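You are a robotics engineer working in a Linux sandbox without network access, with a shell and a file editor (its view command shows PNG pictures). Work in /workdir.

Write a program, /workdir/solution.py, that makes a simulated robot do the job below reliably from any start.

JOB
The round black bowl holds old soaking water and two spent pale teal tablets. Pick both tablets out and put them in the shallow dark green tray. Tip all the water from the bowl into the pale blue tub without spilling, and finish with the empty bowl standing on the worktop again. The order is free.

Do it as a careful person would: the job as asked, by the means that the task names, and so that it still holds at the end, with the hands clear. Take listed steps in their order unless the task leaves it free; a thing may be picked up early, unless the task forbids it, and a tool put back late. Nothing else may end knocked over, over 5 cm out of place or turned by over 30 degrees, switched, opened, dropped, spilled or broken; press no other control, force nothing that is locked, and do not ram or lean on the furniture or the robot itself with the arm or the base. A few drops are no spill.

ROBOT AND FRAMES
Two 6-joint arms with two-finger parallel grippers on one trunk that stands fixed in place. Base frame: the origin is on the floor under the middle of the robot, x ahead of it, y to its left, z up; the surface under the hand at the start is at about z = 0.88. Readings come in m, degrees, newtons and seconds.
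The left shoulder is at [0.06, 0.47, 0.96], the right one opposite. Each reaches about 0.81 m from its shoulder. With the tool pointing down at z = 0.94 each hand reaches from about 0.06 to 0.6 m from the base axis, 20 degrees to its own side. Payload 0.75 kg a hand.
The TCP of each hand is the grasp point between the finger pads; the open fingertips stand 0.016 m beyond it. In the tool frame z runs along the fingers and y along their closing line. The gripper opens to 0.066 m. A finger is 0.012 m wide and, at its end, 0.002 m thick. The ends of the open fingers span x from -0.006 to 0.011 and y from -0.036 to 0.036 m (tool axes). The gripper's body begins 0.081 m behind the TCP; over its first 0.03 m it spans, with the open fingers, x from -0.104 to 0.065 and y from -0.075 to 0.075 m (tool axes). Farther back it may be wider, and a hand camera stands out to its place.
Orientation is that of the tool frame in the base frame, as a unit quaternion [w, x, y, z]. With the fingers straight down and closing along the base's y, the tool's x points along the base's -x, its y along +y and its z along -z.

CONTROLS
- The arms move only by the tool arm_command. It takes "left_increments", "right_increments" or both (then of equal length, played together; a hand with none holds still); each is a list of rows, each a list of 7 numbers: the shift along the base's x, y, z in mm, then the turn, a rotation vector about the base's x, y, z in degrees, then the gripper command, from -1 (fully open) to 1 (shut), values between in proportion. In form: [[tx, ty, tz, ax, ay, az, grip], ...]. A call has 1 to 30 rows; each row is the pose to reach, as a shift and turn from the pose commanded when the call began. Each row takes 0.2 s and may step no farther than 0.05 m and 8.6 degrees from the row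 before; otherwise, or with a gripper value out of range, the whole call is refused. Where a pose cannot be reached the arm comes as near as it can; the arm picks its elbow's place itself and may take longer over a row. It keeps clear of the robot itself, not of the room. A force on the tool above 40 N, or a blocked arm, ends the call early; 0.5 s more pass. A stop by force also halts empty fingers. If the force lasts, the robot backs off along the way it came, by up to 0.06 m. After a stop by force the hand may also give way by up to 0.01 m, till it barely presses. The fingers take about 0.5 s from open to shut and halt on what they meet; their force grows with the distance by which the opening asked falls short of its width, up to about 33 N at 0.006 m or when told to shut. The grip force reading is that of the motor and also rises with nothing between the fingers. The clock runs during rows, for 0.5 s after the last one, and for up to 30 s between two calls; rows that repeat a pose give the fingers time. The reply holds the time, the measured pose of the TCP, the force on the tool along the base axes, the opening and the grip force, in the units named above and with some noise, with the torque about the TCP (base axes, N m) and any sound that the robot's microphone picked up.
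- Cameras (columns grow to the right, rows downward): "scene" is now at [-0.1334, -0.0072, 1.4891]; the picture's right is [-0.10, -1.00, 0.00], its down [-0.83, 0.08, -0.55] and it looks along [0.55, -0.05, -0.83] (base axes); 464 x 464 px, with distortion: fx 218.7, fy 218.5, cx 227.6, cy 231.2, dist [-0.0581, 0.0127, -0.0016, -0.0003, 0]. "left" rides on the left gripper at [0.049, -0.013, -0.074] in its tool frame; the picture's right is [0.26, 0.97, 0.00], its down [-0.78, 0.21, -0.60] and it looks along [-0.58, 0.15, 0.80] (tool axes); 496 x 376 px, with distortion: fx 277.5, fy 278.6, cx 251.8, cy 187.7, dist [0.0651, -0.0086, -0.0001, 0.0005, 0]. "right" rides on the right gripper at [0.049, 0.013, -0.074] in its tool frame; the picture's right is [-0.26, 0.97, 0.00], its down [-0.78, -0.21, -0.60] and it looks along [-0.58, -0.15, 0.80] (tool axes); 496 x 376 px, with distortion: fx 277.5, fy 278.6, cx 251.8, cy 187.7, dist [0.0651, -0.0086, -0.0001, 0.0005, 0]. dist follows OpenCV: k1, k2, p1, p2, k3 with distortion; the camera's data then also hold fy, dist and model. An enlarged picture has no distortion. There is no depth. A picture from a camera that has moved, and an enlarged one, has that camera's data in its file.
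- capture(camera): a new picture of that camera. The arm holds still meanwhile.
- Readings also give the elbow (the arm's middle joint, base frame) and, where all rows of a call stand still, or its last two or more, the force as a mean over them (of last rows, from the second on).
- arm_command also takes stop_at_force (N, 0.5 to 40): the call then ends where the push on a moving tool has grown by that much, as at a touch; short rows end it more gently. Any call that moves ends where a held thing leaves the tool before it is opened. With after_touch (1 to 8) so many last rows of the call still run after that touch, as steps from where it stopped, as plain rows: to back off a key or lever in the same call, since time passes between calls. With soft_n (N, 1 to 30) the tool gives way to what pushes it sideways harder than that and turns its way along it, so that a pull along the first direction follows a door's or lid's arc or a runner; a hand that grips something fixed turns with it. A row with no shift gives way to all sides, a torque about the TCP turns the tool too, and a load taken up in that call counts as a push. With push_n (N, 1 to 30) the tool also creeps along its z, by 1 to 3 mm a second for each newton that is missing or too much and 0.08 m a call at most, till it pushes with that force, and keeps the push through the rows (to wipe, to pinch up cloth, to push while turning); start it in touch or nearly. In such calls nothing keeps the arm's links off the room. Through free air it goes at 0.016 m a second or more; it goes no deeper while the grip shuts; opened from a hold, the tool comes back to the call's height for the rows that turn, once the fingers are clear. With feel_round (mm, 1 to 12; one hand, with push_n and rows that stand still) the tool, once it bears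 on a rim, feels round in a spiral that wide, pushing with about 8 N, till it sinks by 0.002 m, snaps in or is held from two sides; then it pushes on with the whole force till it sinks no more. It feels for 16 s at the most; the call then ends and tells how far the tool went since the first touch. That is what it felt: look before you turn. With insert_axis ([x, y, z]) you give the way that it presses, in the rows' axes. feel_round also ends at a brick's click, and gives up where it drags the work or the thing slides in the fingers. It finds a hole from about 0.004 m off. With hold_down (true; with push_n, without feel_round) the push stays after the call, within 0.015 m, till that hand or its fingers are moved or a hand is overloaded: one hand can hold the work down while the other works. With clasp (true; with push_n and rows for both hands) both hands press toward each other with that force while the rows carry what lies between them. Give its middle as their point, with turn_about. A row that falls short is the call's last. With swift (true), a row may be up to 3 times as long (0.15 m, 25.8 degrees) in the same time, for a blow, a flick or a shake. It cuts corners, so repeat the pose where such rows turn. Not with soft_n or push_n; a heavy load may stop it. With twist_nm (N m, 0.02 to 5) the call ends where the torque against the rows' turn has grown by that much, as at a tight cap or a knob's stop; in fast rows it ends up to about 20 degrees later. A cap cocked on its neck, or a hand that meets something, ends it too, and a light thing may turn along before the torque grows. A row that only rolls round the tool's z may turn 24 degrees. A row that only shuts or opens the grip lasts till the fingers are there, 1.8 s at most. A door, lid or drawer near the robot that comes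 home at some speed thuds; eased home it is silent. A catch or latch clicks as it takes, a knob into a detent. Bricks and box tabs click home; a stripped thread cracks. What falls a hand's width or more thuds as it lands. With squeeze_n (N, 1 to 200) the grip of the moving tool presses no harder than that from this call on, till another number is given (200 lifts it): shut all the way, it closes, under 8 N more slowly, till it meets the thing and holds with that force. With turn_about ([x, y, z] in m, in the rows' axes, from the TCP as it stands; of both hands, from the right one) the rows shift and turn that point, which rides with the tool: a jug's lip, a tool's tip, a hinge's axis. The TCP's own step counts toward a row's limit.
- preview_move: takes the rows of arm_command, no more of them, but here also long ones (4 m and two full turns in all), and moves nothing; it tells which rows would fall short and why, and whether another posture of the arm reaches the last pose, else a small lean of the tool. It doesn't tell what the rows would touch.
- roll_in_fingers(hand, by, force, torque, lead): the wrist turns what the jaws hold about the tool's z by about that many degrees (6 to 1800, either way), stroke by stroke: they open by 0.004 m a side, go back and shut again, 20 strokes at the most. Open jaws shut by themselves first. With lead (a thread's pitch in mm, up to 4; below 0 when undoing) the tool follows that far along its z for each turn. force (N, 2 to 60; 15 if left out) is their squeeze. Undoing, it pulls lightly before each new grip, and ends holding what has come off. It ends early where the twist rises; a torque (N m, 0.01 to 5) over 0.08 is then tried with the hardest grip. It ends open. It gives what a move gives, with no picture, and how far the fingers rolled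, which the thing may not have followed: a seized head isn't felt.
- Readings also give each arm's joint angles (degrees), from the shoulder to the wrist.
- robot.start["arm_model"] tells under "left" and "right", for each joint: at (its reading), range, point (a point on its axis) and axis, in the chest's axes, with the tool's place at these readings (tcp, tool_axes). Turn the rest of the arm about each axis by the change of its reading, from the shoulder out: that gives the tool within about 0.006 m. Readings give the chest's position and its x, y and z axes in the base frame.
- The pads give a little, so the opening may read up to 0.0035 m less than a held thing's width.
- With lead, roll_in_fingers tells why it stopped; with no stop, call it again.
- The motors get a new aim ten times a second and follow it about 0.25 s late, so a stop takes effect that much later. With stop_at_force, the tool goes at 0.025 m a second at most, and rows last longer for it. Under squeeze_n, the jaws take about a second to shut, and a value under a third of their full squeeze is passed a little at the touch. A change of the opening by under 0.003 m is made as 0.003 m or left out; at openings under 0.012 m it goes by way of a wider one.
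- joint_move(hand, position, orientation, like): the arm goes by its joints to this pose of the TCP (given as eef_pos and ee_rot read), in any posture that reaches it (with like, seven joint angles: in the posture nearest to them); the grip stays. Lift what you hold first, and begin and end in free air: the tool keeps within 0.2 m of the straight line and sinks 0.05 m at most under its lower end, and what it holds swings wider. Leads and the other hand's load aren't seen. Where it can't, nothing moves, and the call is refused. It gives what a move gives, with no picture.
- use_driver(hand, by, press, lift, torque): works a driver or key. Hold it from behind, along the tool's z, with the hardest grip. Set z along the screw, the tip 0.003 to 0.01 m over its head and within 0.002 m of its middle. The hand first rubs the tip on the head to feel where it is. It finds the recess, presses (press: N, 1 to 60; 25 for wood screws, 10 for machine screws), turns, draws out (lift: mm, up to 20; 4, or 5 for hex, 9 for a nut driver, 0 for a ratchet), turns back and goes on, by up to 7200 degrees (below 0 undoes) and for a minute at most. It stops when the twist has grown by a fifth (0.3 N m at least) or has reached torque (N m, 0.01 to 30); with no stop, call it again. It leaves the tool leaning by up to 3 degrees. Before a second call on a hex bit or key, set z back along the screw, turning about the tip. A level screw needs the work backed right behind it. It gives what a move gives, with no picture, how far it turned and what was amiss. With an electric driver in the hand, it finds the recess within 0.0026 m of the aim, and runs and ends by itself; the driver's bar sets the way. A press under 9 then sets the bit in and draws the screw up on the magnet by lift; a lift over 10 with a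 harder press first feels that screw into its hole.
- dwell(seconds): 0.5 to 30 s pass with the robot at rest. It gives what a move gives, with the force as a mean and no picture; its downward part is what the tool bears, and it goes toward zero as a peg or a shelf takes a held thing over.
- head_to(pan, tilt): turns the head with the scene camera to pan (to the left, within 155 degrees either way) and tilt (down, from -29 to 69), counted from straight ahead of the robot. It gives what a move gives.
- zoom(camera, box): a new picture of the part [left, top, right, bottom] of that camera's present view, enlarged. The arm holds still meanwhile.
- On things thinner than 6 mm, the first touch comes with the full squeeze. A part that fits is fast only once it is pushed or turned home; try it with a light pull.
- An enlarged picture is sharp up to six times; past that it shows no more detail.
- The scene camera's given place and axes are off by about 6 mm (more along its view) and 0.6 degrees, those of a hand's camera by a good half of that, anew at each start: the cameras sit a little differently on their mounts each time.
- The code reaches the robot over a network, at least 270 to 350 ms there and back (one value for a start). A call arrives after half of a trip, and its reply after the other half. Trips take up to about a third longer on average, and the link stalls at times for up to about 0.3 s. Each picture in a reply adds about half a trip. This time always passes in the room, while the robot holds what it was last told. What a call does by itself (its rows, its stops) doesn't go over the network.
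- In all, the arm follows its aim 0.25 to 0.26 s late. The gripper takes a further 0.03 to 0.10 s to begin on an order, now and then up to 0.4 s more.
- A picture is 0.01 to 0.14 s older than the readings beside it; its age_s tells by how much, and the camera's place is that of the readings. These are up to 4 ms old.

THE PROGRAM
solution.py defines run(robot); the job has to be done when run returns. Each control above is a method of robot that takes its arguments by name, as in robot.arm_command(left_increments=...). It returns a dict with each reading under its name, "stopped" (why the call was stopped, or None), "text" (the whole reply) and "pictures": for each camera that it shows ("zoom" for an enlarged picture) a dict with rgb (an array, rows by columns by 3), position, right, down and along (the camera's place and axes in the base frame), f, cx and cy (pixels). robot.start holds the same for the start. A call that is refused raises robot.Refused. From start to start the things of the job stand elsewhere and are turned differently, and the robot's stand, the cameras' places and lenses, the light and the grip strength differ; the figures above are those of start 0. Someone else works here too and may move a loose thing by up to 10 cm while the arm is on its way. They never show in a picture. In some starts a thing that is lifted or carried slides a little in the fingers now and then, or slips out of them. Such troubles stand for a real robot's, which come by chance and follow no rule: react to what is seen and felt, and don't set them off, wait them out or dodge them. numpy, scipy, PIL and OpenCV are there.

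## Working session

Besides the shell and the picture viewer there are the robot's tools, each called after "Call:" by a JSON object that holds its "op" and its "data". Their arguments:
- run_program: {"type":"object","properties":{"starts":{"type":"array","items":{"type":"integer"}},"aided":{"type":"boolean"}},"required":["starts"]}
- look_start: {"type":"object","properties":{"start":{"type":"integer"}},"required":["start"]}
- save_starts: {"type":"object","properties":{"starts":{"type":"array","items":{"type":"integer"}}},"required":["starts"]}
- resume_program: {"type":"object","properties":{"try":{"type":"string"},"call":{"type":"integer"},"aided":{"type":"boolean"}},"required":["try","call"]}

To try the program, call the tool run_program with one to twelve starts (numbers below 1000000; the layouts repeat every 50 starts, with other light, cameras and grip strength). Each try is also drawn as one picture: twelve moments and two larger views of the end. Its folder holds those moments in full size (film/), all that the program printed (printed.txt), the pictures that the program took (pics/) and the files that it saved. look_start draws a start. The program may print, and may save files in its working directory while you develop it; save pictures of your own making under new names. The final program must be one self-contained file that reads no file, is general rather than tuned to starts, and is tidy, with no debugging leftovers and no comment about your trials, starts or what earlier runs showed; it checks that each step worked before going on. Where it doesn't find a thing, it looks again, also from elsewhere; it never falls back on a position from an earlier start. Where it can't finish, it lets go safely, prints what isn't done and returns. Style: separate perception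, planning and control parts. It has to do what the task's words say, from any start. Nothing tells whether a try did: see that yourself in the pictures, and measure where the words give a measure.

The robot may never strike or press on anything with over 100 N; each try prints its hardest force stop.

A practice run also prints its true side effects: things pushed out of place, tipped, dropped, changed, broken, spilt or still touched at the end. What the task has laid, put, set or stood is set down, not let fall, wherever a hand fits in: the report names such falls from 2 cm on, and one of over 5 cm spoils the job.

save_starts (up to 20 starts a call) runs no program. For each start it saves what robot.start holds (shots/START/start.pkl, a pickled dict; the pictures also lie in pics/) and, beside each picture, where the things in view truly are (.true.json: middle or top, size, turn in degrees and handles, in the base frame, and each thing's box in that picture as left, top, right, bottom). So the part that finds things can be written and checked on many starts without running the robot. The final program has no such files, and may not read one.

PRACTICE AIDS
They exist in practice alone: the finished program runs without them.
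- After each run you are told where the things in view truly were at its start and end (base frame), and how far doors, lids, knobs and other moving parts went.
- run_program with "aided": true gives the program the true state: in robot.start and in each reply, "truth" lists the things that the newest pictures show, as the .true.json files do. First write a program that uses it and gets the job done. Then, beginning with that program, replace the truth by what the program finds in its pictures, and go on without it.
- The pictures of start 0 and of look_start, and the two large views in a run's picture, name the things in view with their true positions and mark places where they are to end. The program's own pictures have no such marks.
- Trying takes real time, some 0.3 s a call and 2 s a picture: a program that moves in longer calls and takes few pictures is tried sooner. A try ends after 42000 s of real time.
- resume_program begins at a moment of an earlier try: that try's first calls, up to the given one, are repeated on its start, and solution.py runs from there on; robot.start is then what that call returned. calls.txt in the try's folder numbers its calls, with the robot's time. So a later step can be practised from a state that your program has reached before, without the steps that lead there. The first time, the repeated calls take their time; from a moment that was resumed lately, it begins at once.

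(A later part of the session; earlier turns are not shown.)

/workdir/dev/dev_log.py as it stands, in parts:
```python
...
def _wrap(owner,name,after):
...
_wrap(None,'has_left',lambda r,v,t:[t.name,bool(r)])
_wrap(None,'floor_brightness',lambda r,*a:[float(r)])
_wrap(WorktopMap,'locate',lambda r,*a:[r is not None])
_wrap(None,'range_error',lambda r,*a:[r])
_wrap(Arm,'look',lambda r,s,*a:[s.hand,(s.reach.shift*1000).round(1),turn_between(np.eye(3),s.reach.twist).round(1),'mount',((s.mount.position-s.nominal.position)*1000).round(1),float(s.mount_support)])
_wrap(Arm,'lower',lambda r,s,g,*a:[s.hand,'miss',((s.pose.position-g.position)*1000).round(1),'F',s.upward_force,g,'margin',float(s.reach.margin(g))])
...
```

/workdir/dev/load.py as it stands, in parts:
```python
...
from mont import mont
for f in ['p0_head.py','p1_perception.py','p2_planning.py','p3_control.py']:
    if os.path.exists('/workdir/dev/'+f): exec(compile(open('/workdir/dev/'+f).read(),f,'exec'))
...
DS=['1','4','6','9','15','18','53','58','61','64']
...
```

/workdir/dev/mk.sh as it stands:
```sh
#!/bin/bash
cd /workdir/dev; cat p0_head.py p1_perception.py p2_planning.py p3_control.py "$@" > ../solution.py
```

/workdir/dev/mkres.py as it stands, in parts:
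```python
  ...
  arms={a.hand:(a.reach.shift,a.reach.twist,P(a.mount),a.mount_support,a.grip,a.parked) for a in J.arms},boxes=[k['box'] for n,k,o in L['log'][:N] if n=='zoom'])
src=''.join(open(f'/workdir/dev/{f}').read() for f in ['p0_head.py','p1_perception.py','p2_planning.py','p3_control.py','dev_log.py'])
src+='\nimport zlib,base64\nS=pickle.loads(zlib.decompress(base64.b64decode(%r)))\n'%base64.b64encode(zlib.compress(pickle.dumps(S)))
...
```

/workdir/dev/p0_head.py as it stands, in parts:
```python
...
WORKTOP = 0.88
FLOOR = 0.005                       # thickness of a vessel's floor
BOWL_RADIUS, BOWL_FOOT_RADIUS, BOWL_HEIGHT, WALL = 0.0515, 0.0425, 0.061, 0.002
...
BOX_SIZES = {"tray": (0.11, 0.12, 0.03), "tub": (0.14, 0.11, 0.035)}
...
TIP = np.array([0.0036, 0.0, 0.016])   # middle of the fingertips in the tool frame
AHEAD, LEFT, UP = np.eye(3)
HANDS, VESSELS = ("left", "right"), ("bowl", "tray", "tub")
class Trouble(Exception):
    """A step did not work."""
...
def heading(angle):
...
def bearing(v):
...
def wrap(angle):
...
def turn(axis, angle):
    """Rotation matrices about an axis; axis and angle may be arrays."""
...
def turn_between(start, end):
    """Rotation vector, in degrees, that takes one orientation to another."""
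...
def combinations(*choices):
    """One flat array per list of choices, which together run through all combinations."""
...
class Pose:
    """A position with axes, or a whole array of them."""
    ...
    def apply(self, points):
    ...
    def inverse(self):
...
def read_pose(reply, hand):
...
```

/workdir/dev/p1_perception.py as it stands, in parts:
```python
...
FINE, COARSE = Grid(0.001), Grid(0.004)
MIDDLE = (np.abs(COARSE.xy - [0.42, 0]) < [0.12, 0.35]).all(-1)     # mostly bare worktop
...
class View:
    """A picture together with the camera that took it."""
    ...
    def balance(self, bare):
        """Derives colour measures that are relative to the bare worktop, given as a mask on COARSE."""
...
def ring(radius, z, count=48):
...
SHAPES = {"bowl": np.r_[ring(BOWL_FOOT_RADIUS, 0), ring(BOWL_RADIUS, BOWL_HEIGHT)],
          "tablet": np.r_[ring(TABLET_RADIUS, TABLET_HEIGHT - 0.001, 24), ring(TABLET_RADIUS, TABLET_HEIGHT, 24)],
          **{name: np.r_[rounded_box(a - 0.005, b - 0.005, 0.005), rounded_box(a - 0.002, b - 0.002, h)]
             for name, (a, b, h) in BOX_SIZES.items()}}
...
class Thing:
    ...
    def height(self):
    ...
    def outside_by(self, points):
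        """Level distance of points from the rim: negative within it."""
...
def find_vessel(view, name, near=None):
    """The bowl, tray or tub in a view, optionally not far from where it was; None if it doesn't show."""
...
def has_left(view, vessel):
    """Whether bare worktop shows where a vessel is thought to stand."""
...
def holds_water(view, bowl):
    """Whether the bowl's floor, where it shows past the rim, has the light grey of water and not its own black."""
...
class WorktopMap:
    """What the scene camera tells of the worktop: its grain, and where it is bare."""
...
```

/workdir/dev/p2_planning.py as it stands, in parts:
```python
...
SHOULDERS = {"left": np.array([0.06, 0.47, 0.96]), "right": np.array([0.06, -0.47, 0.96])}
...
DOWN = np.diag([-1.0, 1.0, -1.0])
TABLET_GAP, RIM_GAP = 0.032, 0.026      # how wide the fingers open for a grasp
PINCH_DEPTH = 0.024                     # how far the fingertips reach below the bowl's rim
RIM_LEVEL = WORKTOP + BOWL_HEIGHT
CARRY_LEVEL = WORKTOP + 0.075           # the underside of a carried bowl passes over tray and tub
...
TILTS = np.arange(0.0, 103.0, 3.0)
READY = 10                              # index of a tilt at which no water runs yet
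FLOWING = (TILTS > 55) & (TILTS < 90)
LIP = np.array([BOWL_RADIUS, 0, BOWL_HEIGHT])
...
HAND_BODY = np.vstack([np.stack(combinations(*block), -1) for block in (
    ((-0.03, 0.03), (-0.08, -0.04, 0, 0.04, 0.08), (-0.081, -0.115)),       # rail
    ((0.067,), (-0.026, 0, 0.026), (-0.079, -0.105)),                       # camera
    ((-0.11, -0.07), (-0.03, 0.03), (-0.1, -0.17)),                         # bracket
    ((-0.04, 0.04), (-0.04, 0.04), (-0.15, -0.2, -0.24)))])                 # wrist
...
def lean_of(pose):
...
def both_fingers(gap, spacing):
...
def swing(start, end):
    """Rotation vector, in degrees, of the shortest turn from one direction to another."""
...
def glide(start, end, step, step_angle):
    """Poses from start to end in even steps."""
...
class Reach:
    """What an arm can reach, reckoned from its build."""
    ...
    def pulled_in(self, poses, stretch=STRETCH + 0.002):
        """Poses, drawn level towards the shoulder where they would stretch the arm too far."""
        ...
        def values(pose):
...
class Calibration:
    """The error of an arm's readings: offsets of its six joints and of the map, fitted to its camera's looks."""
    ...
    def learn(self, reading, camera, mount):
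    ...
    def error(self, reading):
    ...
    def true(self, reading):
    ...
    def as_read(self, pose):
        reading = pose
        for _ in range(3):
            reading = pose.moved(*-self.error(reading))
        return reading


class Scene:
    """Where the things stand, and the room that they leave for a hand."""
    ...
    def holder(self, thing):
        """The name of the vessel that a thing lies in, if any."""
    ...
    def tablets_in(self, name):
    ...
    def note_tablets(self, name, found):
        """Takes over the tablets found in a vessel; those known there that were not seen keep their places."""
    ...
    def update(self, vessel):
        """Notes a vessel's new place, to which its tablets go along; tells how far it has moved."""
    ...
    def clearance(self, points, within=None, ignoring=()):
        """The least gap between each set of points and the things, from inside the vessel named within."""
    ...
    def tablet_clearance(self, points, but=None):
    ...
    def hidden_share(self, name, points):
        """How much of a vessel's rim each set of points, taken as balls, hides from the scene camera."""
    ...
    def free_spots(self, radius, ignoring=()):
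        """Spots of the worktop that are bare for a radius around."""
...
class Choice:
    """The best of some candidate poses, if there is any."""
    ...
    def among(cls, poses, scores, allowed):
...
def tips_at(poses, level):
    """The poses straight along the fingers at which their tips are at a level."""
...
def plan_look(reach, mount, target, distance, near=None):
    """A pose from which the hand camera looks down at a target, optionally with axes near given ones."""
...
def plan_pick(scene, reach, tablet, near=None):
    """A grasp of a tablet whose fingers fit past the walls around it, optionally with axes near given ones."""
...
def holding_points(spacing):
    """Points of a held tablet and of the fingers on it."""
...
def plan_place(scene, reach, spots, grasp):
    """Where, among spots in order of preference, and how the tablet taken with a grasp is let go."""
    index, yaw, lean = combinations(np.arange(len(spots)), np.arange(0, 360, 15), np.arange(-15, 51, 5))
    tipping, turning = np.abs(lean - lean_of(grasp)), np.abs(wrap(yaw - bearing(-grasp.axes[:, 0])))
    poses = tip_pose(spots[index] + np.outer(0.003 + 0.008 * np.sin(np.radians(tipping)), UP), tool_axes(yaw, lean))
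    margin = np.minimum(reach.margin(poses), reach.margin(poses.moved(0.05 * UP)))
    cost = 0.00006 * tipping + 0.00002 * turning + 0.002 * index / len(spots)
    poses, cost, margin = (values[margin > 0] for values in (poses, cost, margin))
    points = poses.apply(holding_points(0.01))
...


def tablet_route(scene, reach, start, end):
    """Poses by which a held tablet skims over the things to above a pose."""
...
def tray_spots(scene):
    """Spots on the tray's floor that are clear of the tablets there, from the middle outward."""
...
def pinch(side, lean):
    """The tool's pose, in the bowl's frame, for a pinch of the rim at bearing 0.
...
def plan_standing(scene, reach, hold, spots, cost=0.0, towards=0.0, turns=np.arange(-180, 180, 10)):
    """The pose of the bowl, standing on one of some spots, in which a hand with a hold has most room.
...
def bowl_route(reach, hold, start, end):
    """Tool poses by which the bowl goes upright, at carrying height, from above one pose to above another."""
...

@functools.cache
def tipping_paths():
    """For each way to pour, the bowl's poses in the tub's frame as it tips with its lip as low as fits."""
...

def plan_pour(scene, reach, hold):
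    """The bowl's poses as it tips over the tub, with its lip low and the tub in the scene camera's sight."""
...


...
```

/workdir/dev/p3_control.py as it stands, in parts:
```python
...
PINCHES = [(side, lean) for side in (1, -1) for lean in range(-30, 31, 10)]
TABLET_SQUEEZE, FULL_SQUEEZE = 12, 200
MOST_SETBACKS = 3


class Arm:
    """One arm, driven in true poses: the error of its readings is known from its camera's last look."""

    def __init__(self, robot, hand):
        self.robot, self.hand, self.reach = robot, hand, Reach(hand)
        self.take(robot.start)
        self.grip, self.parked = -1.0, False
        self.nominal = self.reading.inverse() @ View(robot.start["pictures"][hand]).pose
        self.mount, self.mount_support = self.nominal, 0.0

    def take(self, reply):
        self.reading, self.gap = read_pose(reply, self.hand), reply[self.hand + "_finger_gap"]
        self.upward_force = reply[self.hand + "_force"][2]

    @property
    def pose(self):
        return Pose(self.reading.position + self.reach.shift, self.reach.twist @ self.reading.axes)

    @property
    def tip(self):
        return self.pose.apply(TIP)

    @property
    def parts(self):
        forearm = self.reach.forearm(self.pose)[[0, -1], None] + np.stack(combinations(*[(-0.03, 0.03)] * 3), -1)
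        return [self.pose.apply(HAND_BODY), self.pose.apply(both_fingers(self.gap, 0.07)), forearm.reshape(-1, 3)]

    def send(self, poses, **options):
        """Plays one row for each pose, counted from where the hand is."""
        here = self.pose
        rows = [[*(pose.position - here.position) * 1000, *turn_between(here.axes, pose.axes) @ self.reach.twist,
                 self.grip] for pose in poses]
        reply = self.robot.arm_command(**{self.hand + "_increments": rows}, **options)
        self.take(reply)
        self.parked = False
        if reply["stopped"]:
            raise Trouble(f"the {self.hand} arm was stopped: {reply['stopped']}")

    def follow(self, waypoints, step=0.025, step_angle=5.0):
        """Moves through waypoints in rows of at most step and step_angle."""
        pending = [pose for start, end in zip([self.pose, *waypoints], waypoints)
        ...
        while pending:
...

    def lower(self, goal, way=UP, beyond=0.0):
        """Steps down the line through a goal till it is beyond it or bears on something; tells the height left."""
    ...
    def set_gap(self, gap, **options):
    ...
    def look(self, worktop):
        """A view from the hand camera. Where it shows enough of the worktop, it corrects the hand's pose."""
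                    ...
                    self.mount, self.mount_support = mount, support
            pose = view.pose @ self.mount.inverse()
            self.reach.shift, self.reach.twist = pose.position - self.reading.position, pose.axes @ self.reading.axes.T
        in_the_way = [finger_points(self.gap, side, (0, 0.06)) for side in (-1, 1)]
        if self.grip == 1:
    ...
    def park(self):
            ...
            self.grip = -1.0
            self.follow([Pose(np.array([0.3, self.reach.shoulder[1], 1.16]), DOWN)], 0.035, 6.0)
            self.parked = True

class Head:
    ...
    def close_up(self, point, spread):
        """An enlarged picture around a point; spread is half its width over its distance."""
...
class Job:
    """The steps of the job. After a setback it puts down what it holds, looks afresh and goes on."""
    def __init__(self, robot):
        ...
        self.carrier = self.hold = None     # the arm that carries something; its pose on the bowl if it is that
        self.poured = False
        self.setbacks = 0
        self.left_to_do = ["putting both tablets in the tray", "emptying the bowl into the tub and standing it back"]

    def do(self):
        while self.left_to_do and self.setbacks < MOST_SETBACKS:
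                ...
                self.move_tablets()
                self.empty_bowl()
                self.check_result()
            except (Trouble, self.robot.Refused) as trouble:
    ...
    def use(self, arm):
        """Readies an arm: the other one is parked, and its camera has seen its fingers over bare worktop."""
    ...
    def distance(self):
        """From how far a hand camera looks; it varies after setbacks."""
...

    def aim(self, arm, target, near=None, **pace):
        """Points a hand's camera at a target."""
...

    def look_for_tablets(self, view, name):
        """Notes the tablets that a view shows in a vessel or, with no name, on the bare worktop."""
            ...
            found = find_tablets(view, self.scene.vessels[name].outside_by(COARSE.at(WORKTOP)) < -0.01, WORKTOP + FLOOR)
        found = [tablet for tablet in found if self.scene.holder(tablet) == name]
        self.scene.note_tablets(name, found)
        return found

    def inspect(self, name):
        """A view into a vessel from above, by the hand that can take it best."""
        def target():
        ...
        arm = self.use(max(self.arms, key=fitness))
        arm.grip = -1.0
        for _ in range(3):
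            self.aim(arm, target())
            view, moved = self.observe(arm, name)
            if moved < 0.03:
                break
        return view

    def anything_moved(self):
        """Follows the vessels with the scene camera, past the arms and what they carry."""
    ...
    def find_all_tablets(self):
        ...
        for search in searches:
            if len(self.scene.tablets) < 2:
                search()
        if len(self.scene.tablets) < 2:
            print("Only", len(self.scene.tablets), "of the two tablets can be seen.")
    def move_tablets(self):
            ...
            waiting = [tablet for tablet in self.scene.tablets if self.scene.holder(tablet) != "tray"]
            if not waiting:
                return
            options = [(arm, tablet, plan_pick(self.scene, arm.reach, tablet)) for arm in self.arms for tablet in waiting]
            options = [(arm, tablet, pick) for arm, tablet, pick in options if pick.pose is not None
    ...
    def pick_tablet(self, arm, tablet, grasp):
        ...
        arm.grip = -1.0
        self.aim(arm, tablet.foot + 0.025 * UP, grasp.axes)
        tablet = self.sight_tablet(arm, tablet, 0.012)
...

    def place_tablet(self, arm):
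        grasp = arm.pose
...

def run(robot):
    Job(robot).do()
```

```bash
cd /workdir/dev; python - <<'E'
def sub(f,old,new):
    s=open(f).read(); assert s.count(old)==1,(f,s.count(old),old[:60]); open(f,'w').write(s.replace(old,new))
def between(f,a,b,new):
    s=open(f).read(); i=s.index(a); j=s.index(b,i) if b else len(s); open(f,'w').write(s[:i]+new+s[j:])
P2,P3='p2_planning.py','p3_control.py'
between(P2,'def plan_pour(',None,'''def tipped_tools(reach, hold, bowls, tilts):
    """Tool poses for a tipped bowl. While it is nearly upright it keeps near the shoulder, which eases the wrist."""
    return reach.pulled_in(bowls @ hold, np.interp(tilts, TILTS[[0, READY - 1, READY]], [0.52, 0.575, 1.0]))


def plan_pour(scene, reach, hold, towards=None):
    """The bowl's poses as it tips over the tub, with its lip low and the tub in the scene camera's sight.

    If the bowl has a bearing already, given as towards, pours that start near it are preferred.
    """
    paths = scene.vessels["tub"].pose @ tipping_paths()
    index, lip = combinations(np.arange(len(paths.position)), np.arange(75, 286, 15))
    bowls = Pose(paths.position[index], paths.axes[index] @ turn(UP, -lip[:, None]))
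    bowls = tipped_tools(reach, hold, bowls, TILTS) @ hold.inverse()
    within_reach = reach.margin(bowls @ hold).min(-1) > 0
    bowls, lips = bowls[within_reach], paths.apply(LIP[None])[index[within_reach], :, 0]
    hand = (bowls @ hold).apply(np.r_[HAND_BODY, both_fingers(0, 0.035)])
    room = np.min([scene.clearance(hand, ignoring=["bowl"]), hand[..., 2].min(-1) - WORKTOP - 0.005,
                   scene.clearance(bowls.apply(SHAPES["bowl"][::4]), ignoring=["bowl", "tub"]) + 0.015], 0)
    extra = np.maximum(0.024 - room, 0)
    bowls = bowls.moved(extra[..., None] * UP)
    margin = reach.margin(bowls @ hold).min(-1)
    fall = (lips[..., 2] + extra)[:, FLOWING].mean(-1) - WORKTOP - FLOOR
    ready = bowls[:, READY]
    hidden = scene.hidden_share("tub", np.hstack([ready.apply(0.6 * SHAPES["bowl"][::8]), (ready @ hold).apply(HAND_BODY),
                                                  reach.forearm(ready @ hold)]))
    turning = 0 if towards is None else np.abs(wrap(bearing(bowls.axes[:, 0, :, 0]) - towards))
    scores = np.minimum(margin, 0.03) - 3 * fall - 0.3 * extra.max(-1) - 0.06 * hidden ** 2 - 0.00003 * turning
    return Choice.among(bowls, scores, (margin > 0) & (fall < 0.05))


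def righting_route(reach, hold, bowl):
    """Tool poses by which a tipped bowl comes upright about the lowest point of its rim, at carrying height."""
    rim = ring(BOWL_RADIUS, BOWL_HEIGHT)
    lip, back, shares = rim[bowl.apply(rim)[:, 2].argmin()], swing(bowl.axes[:, 2], UP), np.linspace(0.1, 1, 10)
    axes = turn(back, shares) @ bowl.axes
    bowls = Pose(bowl.apply(lip) - axes @ lip, axes)
    bowls = bowls.moved(np.maximum(CARRY_LEVEL - bowls.apply(SHAPES["bowl"])[..., 2].min(-1), 0)[:, None] * UP)
    return tipped_tools(reach, hold, bowls, np.linalg.norm(back) * (1 - shares))
''')
between(P3,'class Arm:','    def lower(self','''class Arm:
    """One arm, driven in true poses: the error of its readings is learnt from the looks of its camera."""

    def __init__(self, robot, hand):
        self.robot, self.hand = robot, hand
        self.reach, self.calibration = Reach(hand), Calibration(hand)
        self.take(robot.start)
        self.grip, self.parked = -1.0, False
        self.nominal = self.reading.inverse() @ View(robot.start["pictures"][hand]).pose
        self.mount, self.mount_support = self.nominal, 0.0

    def take(self, reply):
        self.reading, self.gap = read_pose(reply, self.hand), reply[self.hand + "_finger_gap"]
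        self.upward_force = reply[self.hand + "_force"][2]

    @property
    def pose(self):
        return self.calibration.true(self.reading)

    @property
    def tip(self):
        return self.pose.apply(TIP)

    @property
    def parts(self):
        forearm = self.reach.forearm(self.pose)[[0, -1], None] + np.stack(combinations(*[(-0.03, 0.03)] * 3), -1)
        return [self.pose.apply(HAND_BODY), self.pose.apply(both_fingers(self.gap, 0.07)), forearm.reshape(-1, 3)]

    def send(self, poses, **options):
        """Plays one row for each pose, counted from where the hand is."""
        rows = [[*(goal.position - self.reading.position) * 1000, *turn_between(self.reading.axes, goal.axes), self.grip]
                for goal in map(self.calibration.as_read, poses)]
        reply = self.robot.arm_command(**{self.hand + "_increments": rows}, **options)
        self.take(reply)
        self.parked = False
        if reply["stopped"]:
            raise Trouble(f"the {self.hand} arm was stopped: {reply['stopped']}")

    def follow(self, waypoints, step=0.025, step_angle=5.0, batch=20):
        """Moves through waypoints in rows of at most step and step_angle, and aims anew after each batch of rows."""
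        poses = [self.reach.pulled_in(pose) for start, end in zip([self.pose, *waypoints], waypoints)
                 for pose in glide(start, end, step, step_angle)]
        for first in range(0, len(poses), batch):
            rows = glide(self.pose, poses[first], 1.3 * step, 1.3 * step_angle) + poses[first + 1:first + batch]
            if len(rows) >= 30:
                raise Trouble(f"the {self.hand} arm does not follow its path")
            self.send(rows + rows[-1:])

    def go(self, goal, tolerance=0.006, **pace):
        """Moves to a goal, and corrects for the give of the joints."""
        goal = self.reach.pulled_in(goal)
        for _ in range(4):
            self.follow([goal], **pace)
            if np.linalg.norm(goal.position - self.pose.position) < tolerance:
                break

    def rise(self, level, way=UP):
        """Draws back along a way until the fingertips are at a level."""
        if self.tip[2] < level - 0.006:
            self.go(self.pose.moved(way / way[2] * (level - self.tip[2])), step=0.012)

    def travel(self, goal):
        """Goes to a goal with the fingertips above all vessels."""
        level = RIM_LEVEL + 0.035
        self.rise(level)
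        goal = goal.moved(max(level - goal.apply(TIP)[2], 0) * UP)
        self.follow(self.reach.route(self.pose, goal, 0.025), step=0.03, step_angle=5.5)

''')
sub(P3,'''            pose = view.pose @ self.mount.inverse()
            self.reach.shift, self.reach.twist = pose.position - self.reading.position, pose.axes @ self.reading.axes.T
''','''            self.calibration.learn(self.reading, view.pose, self.mount)
            self.reach.shoulder = SHOULDERS[self.hand] + self.calibration.offsets[6:]
''')
sub(P3,'''            self.follow([Pose(np.array([0.3, self.reach.shoulder[1], 1.16]), DOWN)], 0.035, 6.0)
''','''            self.travel(Pose(np.array([0.3, SHOULDERS[self.hand][1], 1.16]), DOWN))
''')
between(P3,'        self.poured = False\n','    def do(self)','''        self.tablets_placed = self.poured = self.bowl_stands = False
        self.setbacks = 0

    @property
    def left_to_do(self):
        steps = {"putting both tablets in the tray": self.tablets_placed, "emptying the bowl into the tub": self.poured,
                 "standing the empty bowl on the worktop": self.bowl_stands}
        return [step for step, done in steps.items() if not done]

''')
between(P3,'    def aim(self','    def look_for_tablets(','''    def aim(self, arm, target, near=None):
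        """Points the camera of an open hand at a target."""
        pose = plan_look(arm.reach, arm.mount, target, self.distance, near).pose
        if pose is None:
            raise Trouble(f"the {arm.hand} camera cannot be brought near enough")
        arm.rise(RIM_LEVEL + 0.035)
        arm.grip = -1.0
        arm.travel(pose)

    def observe(self, arm, name):
        """Looks with a hand at a vessel, if one is named, and at the tablets; tells how far the vessel has moved."""
        view, known = arm.look(self.worktop), self.scene.vessels.get(name)
        if known is not None:
            vessel = find_vessel(view, name, known)
            if vessel is not None:
                self.scene.update(vessel)
            elif not self.anything_moved() and has_left(view, known):
                raise Trouble(f"the {name} is not where it was")
        self.look_for_tablets(view, name)
        return 0.0 if known is None else known.distance(self.scene.vessels[name].foot)

''')
sub(P3,'''        found = [tablet for tablet in found if self.scene.holder(tablet) == name]
        self.scene.note_tablets(name, found)
        return found
''','''        self.scene.note_tablets(name, [tablet for tablet in found if self.scene.holder(tablet) == name])
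''')
sub(P3,'"""A view into a vessel from above, by the hand that can take it best."""','"""Looks into a vessel from above, with the hand that can do it best."""')
sub(P3,'''        arm.grip = -1.0
        for _ in range(3):
            self.aim(arm, target())
            view, moved = self.observe(arm, name)
            if moved < 0.03:
                break
        return view
''','''        for _ in range(3):
            self.aim(arm, target())
            if self.observe(arm, name) < 0.03:
                break
''')
sub(P3,'''        if len(self.scene.tablets) < 2:
            print("Only", len(self.scene.tablets), "of the two tablets can be seen.")
''','')
sub(P3,'''            if not waiting:
                return
''','''            self.tablets_placed = len(self.scene.tablets_in("tray")) >= 2
            if not waiting:
                if not self.tablets_placed and self.setbacks < 3:
                    raise Trouble("a tablet is nowhere to be seen")
                return
''')
sub(P3,'''        arm.grip = -1.0
        self.aim(arm, tablet.foot + 0.025 * UP, grasp.axes)''','''        self.aim(arm, tablet.foot + 0.025 * UP, grasp.axes)''')
between(P3,'    def place_tablet(','def run(robot)','''    def carry_tablet(self, spots, grasp):
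        """Takes the held tablet low over the best of some spots; gives the pose in which to let it go."""
        arm = self.carrier
        place = plan_place(self.scene, arm.reach, spots, grasp).pose
        if place is None:
            raise Trouble("there is no place within reach for the tablet")
        arm.follow(tablet_route(self.scene, arm.reach, arm.pose, place), step=0.012, batch=2)
        return place

    def place_tablet(self, arm):
        grasp = arm.pose
        for _ in range(4):
            place = self.carry_tablet(tray_spots(self.scene), grasp)
            moved = self.observe(arm, "tray")
            if moved < 0.008 and self.scene.tablet_clearance(place.apply(holding_points(0.01))) > 0:
                break
        else:
            raise Trouble("the tray does not stay in one place")
        before = len(self.scene.tablets_in("tray"))
        self.set_tablet_down(arm, place)
        self.aim(arm, self.scene.vessels["tray"].foot, place.axes)
        self.observe(arm, "tray")
        if len(self.scene.tablets_in("tray")) <= before:
            raise Trouble("the tablet does not show in the tray")

    def set_tablet_down(self, arm, place):
        if arm.gap < 0.004:
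            raise Trouble("the tablet has left the fingers")
        if arm.lower(place) > 0.015:
            raise Trouble("something is in the way of the tablet")
        arm.set_gap(TABLET_GAP + 0.003)
        self.carrier = None

    # The bowl

    def plan_hold(self, purpose):
        """The arm, hold and bowl pose that suit taking the bowl to the pose that purpose(reach, hold) chooses."""
        spot, options = self.scene.vessels["bowl"].foot[None], []
        for arm, (side, lean) in itertools.product(self.arms, PINCHES):
            hold = pinch(side, lean)
            goal = purpose(arm.reach, hold)
            taking = goal.pose and plan_standing(self.scene, arm.reach, hold, spot, towards=bearing(goal.pose.axes[:, 0]))
            if taking and taking.pose and can_carry(arm.reach, hold, taking.pose, goal.pose):
                options.append((taking.score + goal.score - 0.0003 * abs(lean), arm, hold, taking.pose))
        return max(options, key=lambda option: option[0], default=[None])[1:]

    def take_bowl(self, purpose):
        """Pinches the bowl's rim and lifts it; gives its pose before that, or None if no hold suits the purpose."""
        for _ in range(4):
            plan = self.plan_hold(purpose)
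            if not plan:
                return None
            arm, hold, bowl = plan
            self.aim(self.use(arm), bowl.position + 0.03 * UP, (bowl @ hold).axes)
            moved = self.observe(arm, "bowl")
            bowl = plan_standing(self.scene, arm.reach, hold, self.scene.vessels["bowl"].foot[None],
                                 towards=bearing(bowl.axes[:, 0]), turns=np.arange(-20, 21, 5)).pose
            if moved < 0.03 and bowl is not None:
                arm.set_gap(RIM_GAP)
                arm.travel(bowl @ hold)
                arm.follow([(bowl @ hold).moved((PINCH_DEPTH + 0.02) * UP)], step=0.012)
                arm.look(self.worktop)
                if not self.anything_moved():
                    break
        else:
            raise Trouble("the bowl does not stay in one place")
        if arm.lower(bowl @ hold) > 0.006:
            raise Trouble("the fingers did not get over the bowl's rim")
        arm.set_gap(0.0, squeeze_n=FULL_SQUEEZE)
        self.carrier, self.hold = arm, hold
        self.check_hold()
        return bowl

    @property
    def carried_bowl(self):
        return self.carrier.pose @ self.hold.inverse()

    def check_hold(self):
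        if self.carrier.gap < 0.0003:
            raise Trouble("the bowl is not in the fingers")

    def right_bowl(self):
        """Brings the carried bowl upright if it is tipped; gives its bearing."""
        if self.carried_bowl.axes[2, 2] < 0.985:
            self.carrier.follow(righting_route(self.carrier.reach, self.hold, self.carried_bowl), step=0.015, batch=6)
        return bearing(self.carried_bowl.axes[:, 0])

    def carry_bowl(self, bowl):
        """Lifts the upright bowl to carrying height and takes it over a pose."""
        route = bowl_route(self.carrier.reach, self.hold, self.carried_bowl, bowl)
        self.carrier.go(route[0], step=0.012)
        self.check_hold()
        self.carrier.follow(route, step=0.018, batch=4)
        self.check_hold()

    def free_stand(self, reach, hold, wanted, slack=0.0, towards=0.0):
        """A free place for the bowl within slack of a wanted point, or else as near to it as can be."""
        spots = self.scene.free_spots(BOWL_RADIUS + 0.014, ["bowl"])[::5]
        cost = (np.maximum(np.linalg.norm((spots - wanted)[:, :2], axis=1) - slack, 0)
                + 0.1 * self.scene.vessels["bowl"].distance(spots))
        nearest = np.argsort(cost)[:300]
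        return plan_standing(self.scene, reach, hold, spots[nearest], cost[nearest], towards, np.arange(-180, 180, 30))

    def stand_bowl(self, bowl=None, wanted=None, slack=0.0):
        """Sets the carried bowl down in a given pose or, without one or if it is taken, on a free place."""
        arm, hold = self.carrier, self.hold
        wanted = self.scene.vessels["bowl"].foot if wanted is None else wanted
        for _ in range(3):
            towards = self.right_bowl()
            bowl = bowl or self.free_stand(arm.reach, hold, wanted, slack, towards).pose
            if bowl is None:
                break
            self.carry_bowl(bowl)
            with contextlib.suppress(Trouble):      # a vessel that is out of sight must not keep the bowl in the air
                self.anything_moved()
            if all(self.scene.vessels[name].outside_by(bowl.position) > BOWL_RADIUS + 0.004 for name in BOX_SIZES):
                arm.follow([(bowl @ hold).moved(0.04 * UP)], step=0.01)
                if arm.lower(bowl @ hold, beyond=0.012) < 0.022:
                    arm.set_gap(RIM_GAP)
                    self.carrier = self.hold = None
                    self.scene.update(Thing("bowl", bowl.position))
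                    arm.rise(RIM_LEVEL + 0.035)
                    return
                self.scene.free &= Thing("bowl", bowl.position).outside_by(COARSE.xy) > 0
            bowl = None
        raise Trouble("there is no free place for the bowl")

    def bring_bowl_nearer(self, name):
        """Moves the bowl well within reach of the arm that serves a vessel best."""
        wanted = min(SHOULDERS.values(), key=self.scene.vessels[name].distance)
        slack = 0.45 if name == "tray" else 0.6
        if self.take_bowl(lambda reach, hold: self.free_stand(reach, hold, wanted, slack)) is None:
            raise Trouble("the bowl is out of reach")
        arm = self.carrier
        self.stand_bowl(wanted=wanted, slack=slack)
        arm.park()
        self.anything_moved()

    def empty_bowl(self):
        def start_of_pour(reach, hold):
            pour = plan_pour(self.scene, reach, hold)
            return Choice(pour.pose and pour.pose[0], pour.score)

        for _ in range(3):
            stand = self.take_bowl(start_of_pour)
            if stand is not None:
                break
            self.bring_bowl_nearer("tub")
        else:
            raise Trouble("no hand can take the bowl to the tub")
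        self.pour(self.carrier)
        self.stand_bowl(stand)

    def pour(self, arm):
        """Tips the bowl a little, checks the tub once more, and then tips it slowly past level."""
        for _ in range(4):
            bowls = plan_pour(self.scene, arm.reach, self.hold, self.right_bowl()).pose
            if bowls is None or not can_carry(arm.reach, self.hold, self.carried_bowl, bowls[0]):
                raise Trouble("the tub is out of reach")
            tools = bowls @ self.hold
            self.carry_bowl(bowls[0])
            arm.follow(tools[:READY + 1], step=0.01, step_angle=3.1, batch=3)
            arm.look(self.worktop)
            arm.go(tools[READY], step=0.01)
            if not self.anything_moved():
                break
        else:
            raise Trouble("the tub does not stay in one place")
        arm.go(tools[READY + 1], tolerance=0.004, step=0.005)
        for tool in tools[READY + 2:]:
            self.check_hold()
            arm.follow([tool], step=0.004, step_angle=1.0)
        self.robot.dwell(seconds=3)
        self.poured = True

    # The end

    def check_result(self):
        """Looks at everything afresh, with the hands parked."""
        for arm in self.arms:
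            arm.park()
        self.anything_moved()
        view = self.head.close_up(self.scene.vessels["bowl"].foot + 0.03 * UP, 0.15)
        bowl = find_vessel(view, "bowl", self.scene.vessels["bowl"])
        if bowl is None:
            raise Trouble("the bowl does not stand where it was set down")
        self.scene.tablets = []
        self.find_all_tablets()
        self.tablets_placed = len(self.scene.tablets_in("tray")) >= 2
        self.poured = self.bowl_stands = not holds_water(view, bowl)
        if self.left_to_do:
            raise Trouble("the last look does not bear out " + self.left_to_do[0])

    def let_go(self):
        """Sets down whatever is carried, and parks both hands."""
        arm = self.carrier
        if arm and self.hold is not None and arm.gap >= 0.0003:
            self.stand_bowl()
        elif arm and self.hold is None and arm.gap > 0.004:
            spots = self.scene.free_spots(0.05)[::20]
            cost = (np.linalg.norm(spots[:, :2] - [0.36, 0.55 * arm.reach.shoulder[1]], axis=1)
                    + (self.scene.vessels["tray"].distance(spots) < 0.2))
            self.set_tablet_down(arm, self.carry_tablet(spots[np.argsort(cost)[:60]], arm.pose))
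        elif arm:
            arm.set_gap(RIM_GAP)
        self.carrier = self.hold = None
        for arm in self.arms:
            arm.park()


''')
sub(P3,'''                self.empty_bowl()
''','''                if not self.poured:
                    self.empty_bowl()
''')
sub(P2,'''@functools.cache''','''def can_carry(reach, hold, start, end):
    return reach.margin(bowl_route(reach, hold, start, end)).min() > -0.004


@functools.cache''')
s=open('dev_log.py').read()
s=s.replace("_wrap(None,'floor_brightness',lambda r,*a:[float(r)])","_wrap(None,'holds_water',lambda r,*a:[bool(r)])")
s=s.replace("(s.reach.shift*1000).round(1),turn_between(np.eye(3),s.reach.twist).round(1),","(s.calibration.error(s.reading)*[[1000],[1]]).ravel().round(1),'off',(s.calibration.offsets*np.r_[[1]*6,[1000]*3]).round(1),'rest',(s.calibration.unexplained*np.r_[[1000]*3,1,1,1]).round(1),")
open('dev_log.py','w').write(s)
E
cat > t47.py <<'E'
from load import *
for f in DS:
    L=pickle.load(open(f'../runs/005_start{f}/log.pkl','rb')); T={t['name']:t for t in L['truth']}
    o=[]; v=View(L['all']).balance(MIDDLE); V={n:find_vessel(v,n) for n in VESSELS}
    M=WorktopMap([View(p).balance(MIDDLE) for p in L['tiles']]); S=Scene(V,M); b=V['bowl']
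    S.tablets=[Thing('tablet',b.foot+UP*FLOOR+k*.016*heading(T['tint bowl']['yaw'])) for k in (1,-1)]
    t0=time.time()
    for t in S.tablets:
        best=None
        for h in HANDS:
            R=Reach(h); g=plan_pick(S,R,t)
            if g.pose is None: continue
            p=plan_place(S,R,tray_spots(S),g.pose)
            if p.pose is not None and (best is None or g.score>best[0].score): best=g,p,R,h
        if best is None: o.append('NO PICK'); continue
        g,p,R,h=best; r=tablet_route(S,R,tips_at(g.pose,RIM_LEVEL+.01),p.pose); tips=r.apply(TIP[None])[:,0]; ov=V['tray'].outside_by(tips)<0
        o.append('%s %.1f l%.0f>%.0f n%d m%.0f over tray %s'%(h[0],g.score*1000,lean_of(g.pose),lean_of(p.pose),len(tips),R.margin(r).min()*1000,((tips[ov,2][[0,ov.sum()//2,-1]]-WORKTOP)*1000).round().astype(int)))
    t1=time.time(); S.tablets=[]
    class A: 
        def __init__(s,h): s.reach=Reach(h); s.hand=h
    def sp(r,h):
        p=plan_pour(S,r,h); return Choice(p.pose and p.pose[0],p.score)
    J=Job.__new__(Job); J.scene=S; J.arms=[A(h) for h in HANDS]; plan=J.plan_hold(sp)
    if plan:
        a,h,b=plan; P=plan_pour(S,a.reach,h,bearing(b.axes[:,0])).pose; lips=P.apply(ring(BOWL_RADIUS,BOWL_HEIGHT))[...,2].min(-1)
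        r=bowl_route(a.reach,h,b,P[0]); rr=righting_route(a.reach,h,P[-1]); back=bowl_route(a.reach,h,rr[-1]@h.inverse(),b)
        o.append('%s lean %.0f rel%.0f lip %.0f route n%d m%.0f right m%.0f back n%d m%.0f'%(a.hand,lean_of(h),(bearing(P.axes[-1][:,2])-V['tub'].yaw+90)%180-90,(lips[FLOWING].mean()-.885)*1000,len(r.position),a.reach.margin(r).min()*1000,a.reach.margin(rr).min()*1000,len(back.position),a.reach.margin(back).min()*1000))
    print(f,*o,'%.1f %.1f'%(t1-t0,time.time()-t1),sep=' | ')
E
python t47.py; python t38.py '*'
```

```text
1 | l 2.9 l16>25 n24 m30 over tray [45 45 46] | l 3.1 l-8>25 n25 m30 over tray [44 45 46] | right lean -30 rel0 lip 26 route n24 m15 right m34 back n25 m12 | 1.0 2.2
4 | l 2.9 l-8>50 n37 m15 over tray [47 48 48] | l 2.6 l16>50 n37 m19 over tray [48 48 48] | 0.6 0.9
6 | r 3.4 l16>50 n27 m8 over tray [47 50 48] | r 0.7 l-4>50 n28 m5 over tray [46 48 48] | right lean -0 rel-0 lip 26 route n21 m8 right m32 back n21 m10 | 1.3 1.5
9 | l 3.1 l16>30 n30 m29 over tray [46 46 46] | l 3.1 l-8>30 n30 m29 over tray [45 46 46] | right lean 30 rel0 lip 26 route n19 m38 right m26 back n19 m38 | 0.7 1.8
15 | l 2.3 l16>15 n27 m23 over tray [44 44 44] | l 2.6 l-8>-0 n26 m29 over tray [43 42 42] | right lean -20 rel-0 lip 26 route n32 m15 right m27 back n32 m15 | 2.1 1.9
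18 | l 3.1 l-8>-15 n25 m28 over tray [45 46 46] | l 2.9 l16>15 n29 m29 over tray [44 44 44] | right lean -30 rel0 lip 26 route n27 m15 right m45 back n27 m17 | 1.1 1.5
53 | l 3.1 l-8>25 n23 m40 over tray [44 45 46] | l 3.1 l-8>-15 n23 m19 over tray [45 46 46] | right lean -10 rel0 lip 26 route n36 m19 right m32 back n36 m19 | 1.1 1.7
58 | l 3.4 l16>15 n23 m29 over tray [44 44 44] | l 3.2 l16>20 n23 m53 over tray [45 45 45] | right lean -30 rel0 lip 26 route n31 m18 right m22 back n31 m18 | 1.7 1.5
61 | l 3.1 l-8>25 n35 m27 over tray [44 45 46] | l 2.9 l16>25 n34 m27 over tray [45 45 46] | right lean -30 rel0 lip 26 route n27 m17 right m64 back n27 m17 | 0.9 1.7
64 | l 3.1 l-8>40 n33 m14 over tray [45 47 47] | l 3.4 l16>45 n33 m12 over tray [47 47 48] | right lean -30 rel0 lip 26 route n23 m15 right m42 back n23 m15 | 0.6 1.7
bowl 97 err mm [1.6 2.6 3.2] support [0.5  0.7  0.86]
tray 48 err mm [1.5 3.  3.7] support [0.62 0.82 0.9 ]
[('1', 83, 'tray'), ('1', 94, 'tray')]
```

```bash
cd /workdir/dev; sed -i 's/cost = 0.00006 \* tipping + 0.00002/cost = 0.000002 * tipping ** 2 + 0.00002/' p2_planning.py; sed -i 's/^MOST_SETBACKS = 3/MOST_SETBACKS = 4/' p3_control.py; ./mk.sh dev_log.py; python -m pyflakes ../solution.py 2>&1 | head; python replay.py 014_start1 14 | tail -5 | cut -c1-250
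nproc
```

```text
python3.13: No module named pyflakes
9 survey None
12 locate True
12 look left [ 4.3  2.2 -1.7 -1.8  0.3  2.8] off [ 1.2  0.1  0.1 -1.9 -0.9 -1.3  1.   2.7 -0.2] rest [ 0.   0.1 -0.1 -0.  -0.   0. ] mount [ 0.  -0.2  3. ] 0.6392
14 locate True
14 look left [ 6.4  4.6 -1.5 -1.4  0.7  1.9] off [ 1.  -0.1  0.2 -1.8 -0.8 -1.4  2.4  3.7 -0.7] rest [ 0.3  1.1  0.   0.1 -0.2 -0.1] mount [ 0.  -0.2  3. ] 0.6392
2
```

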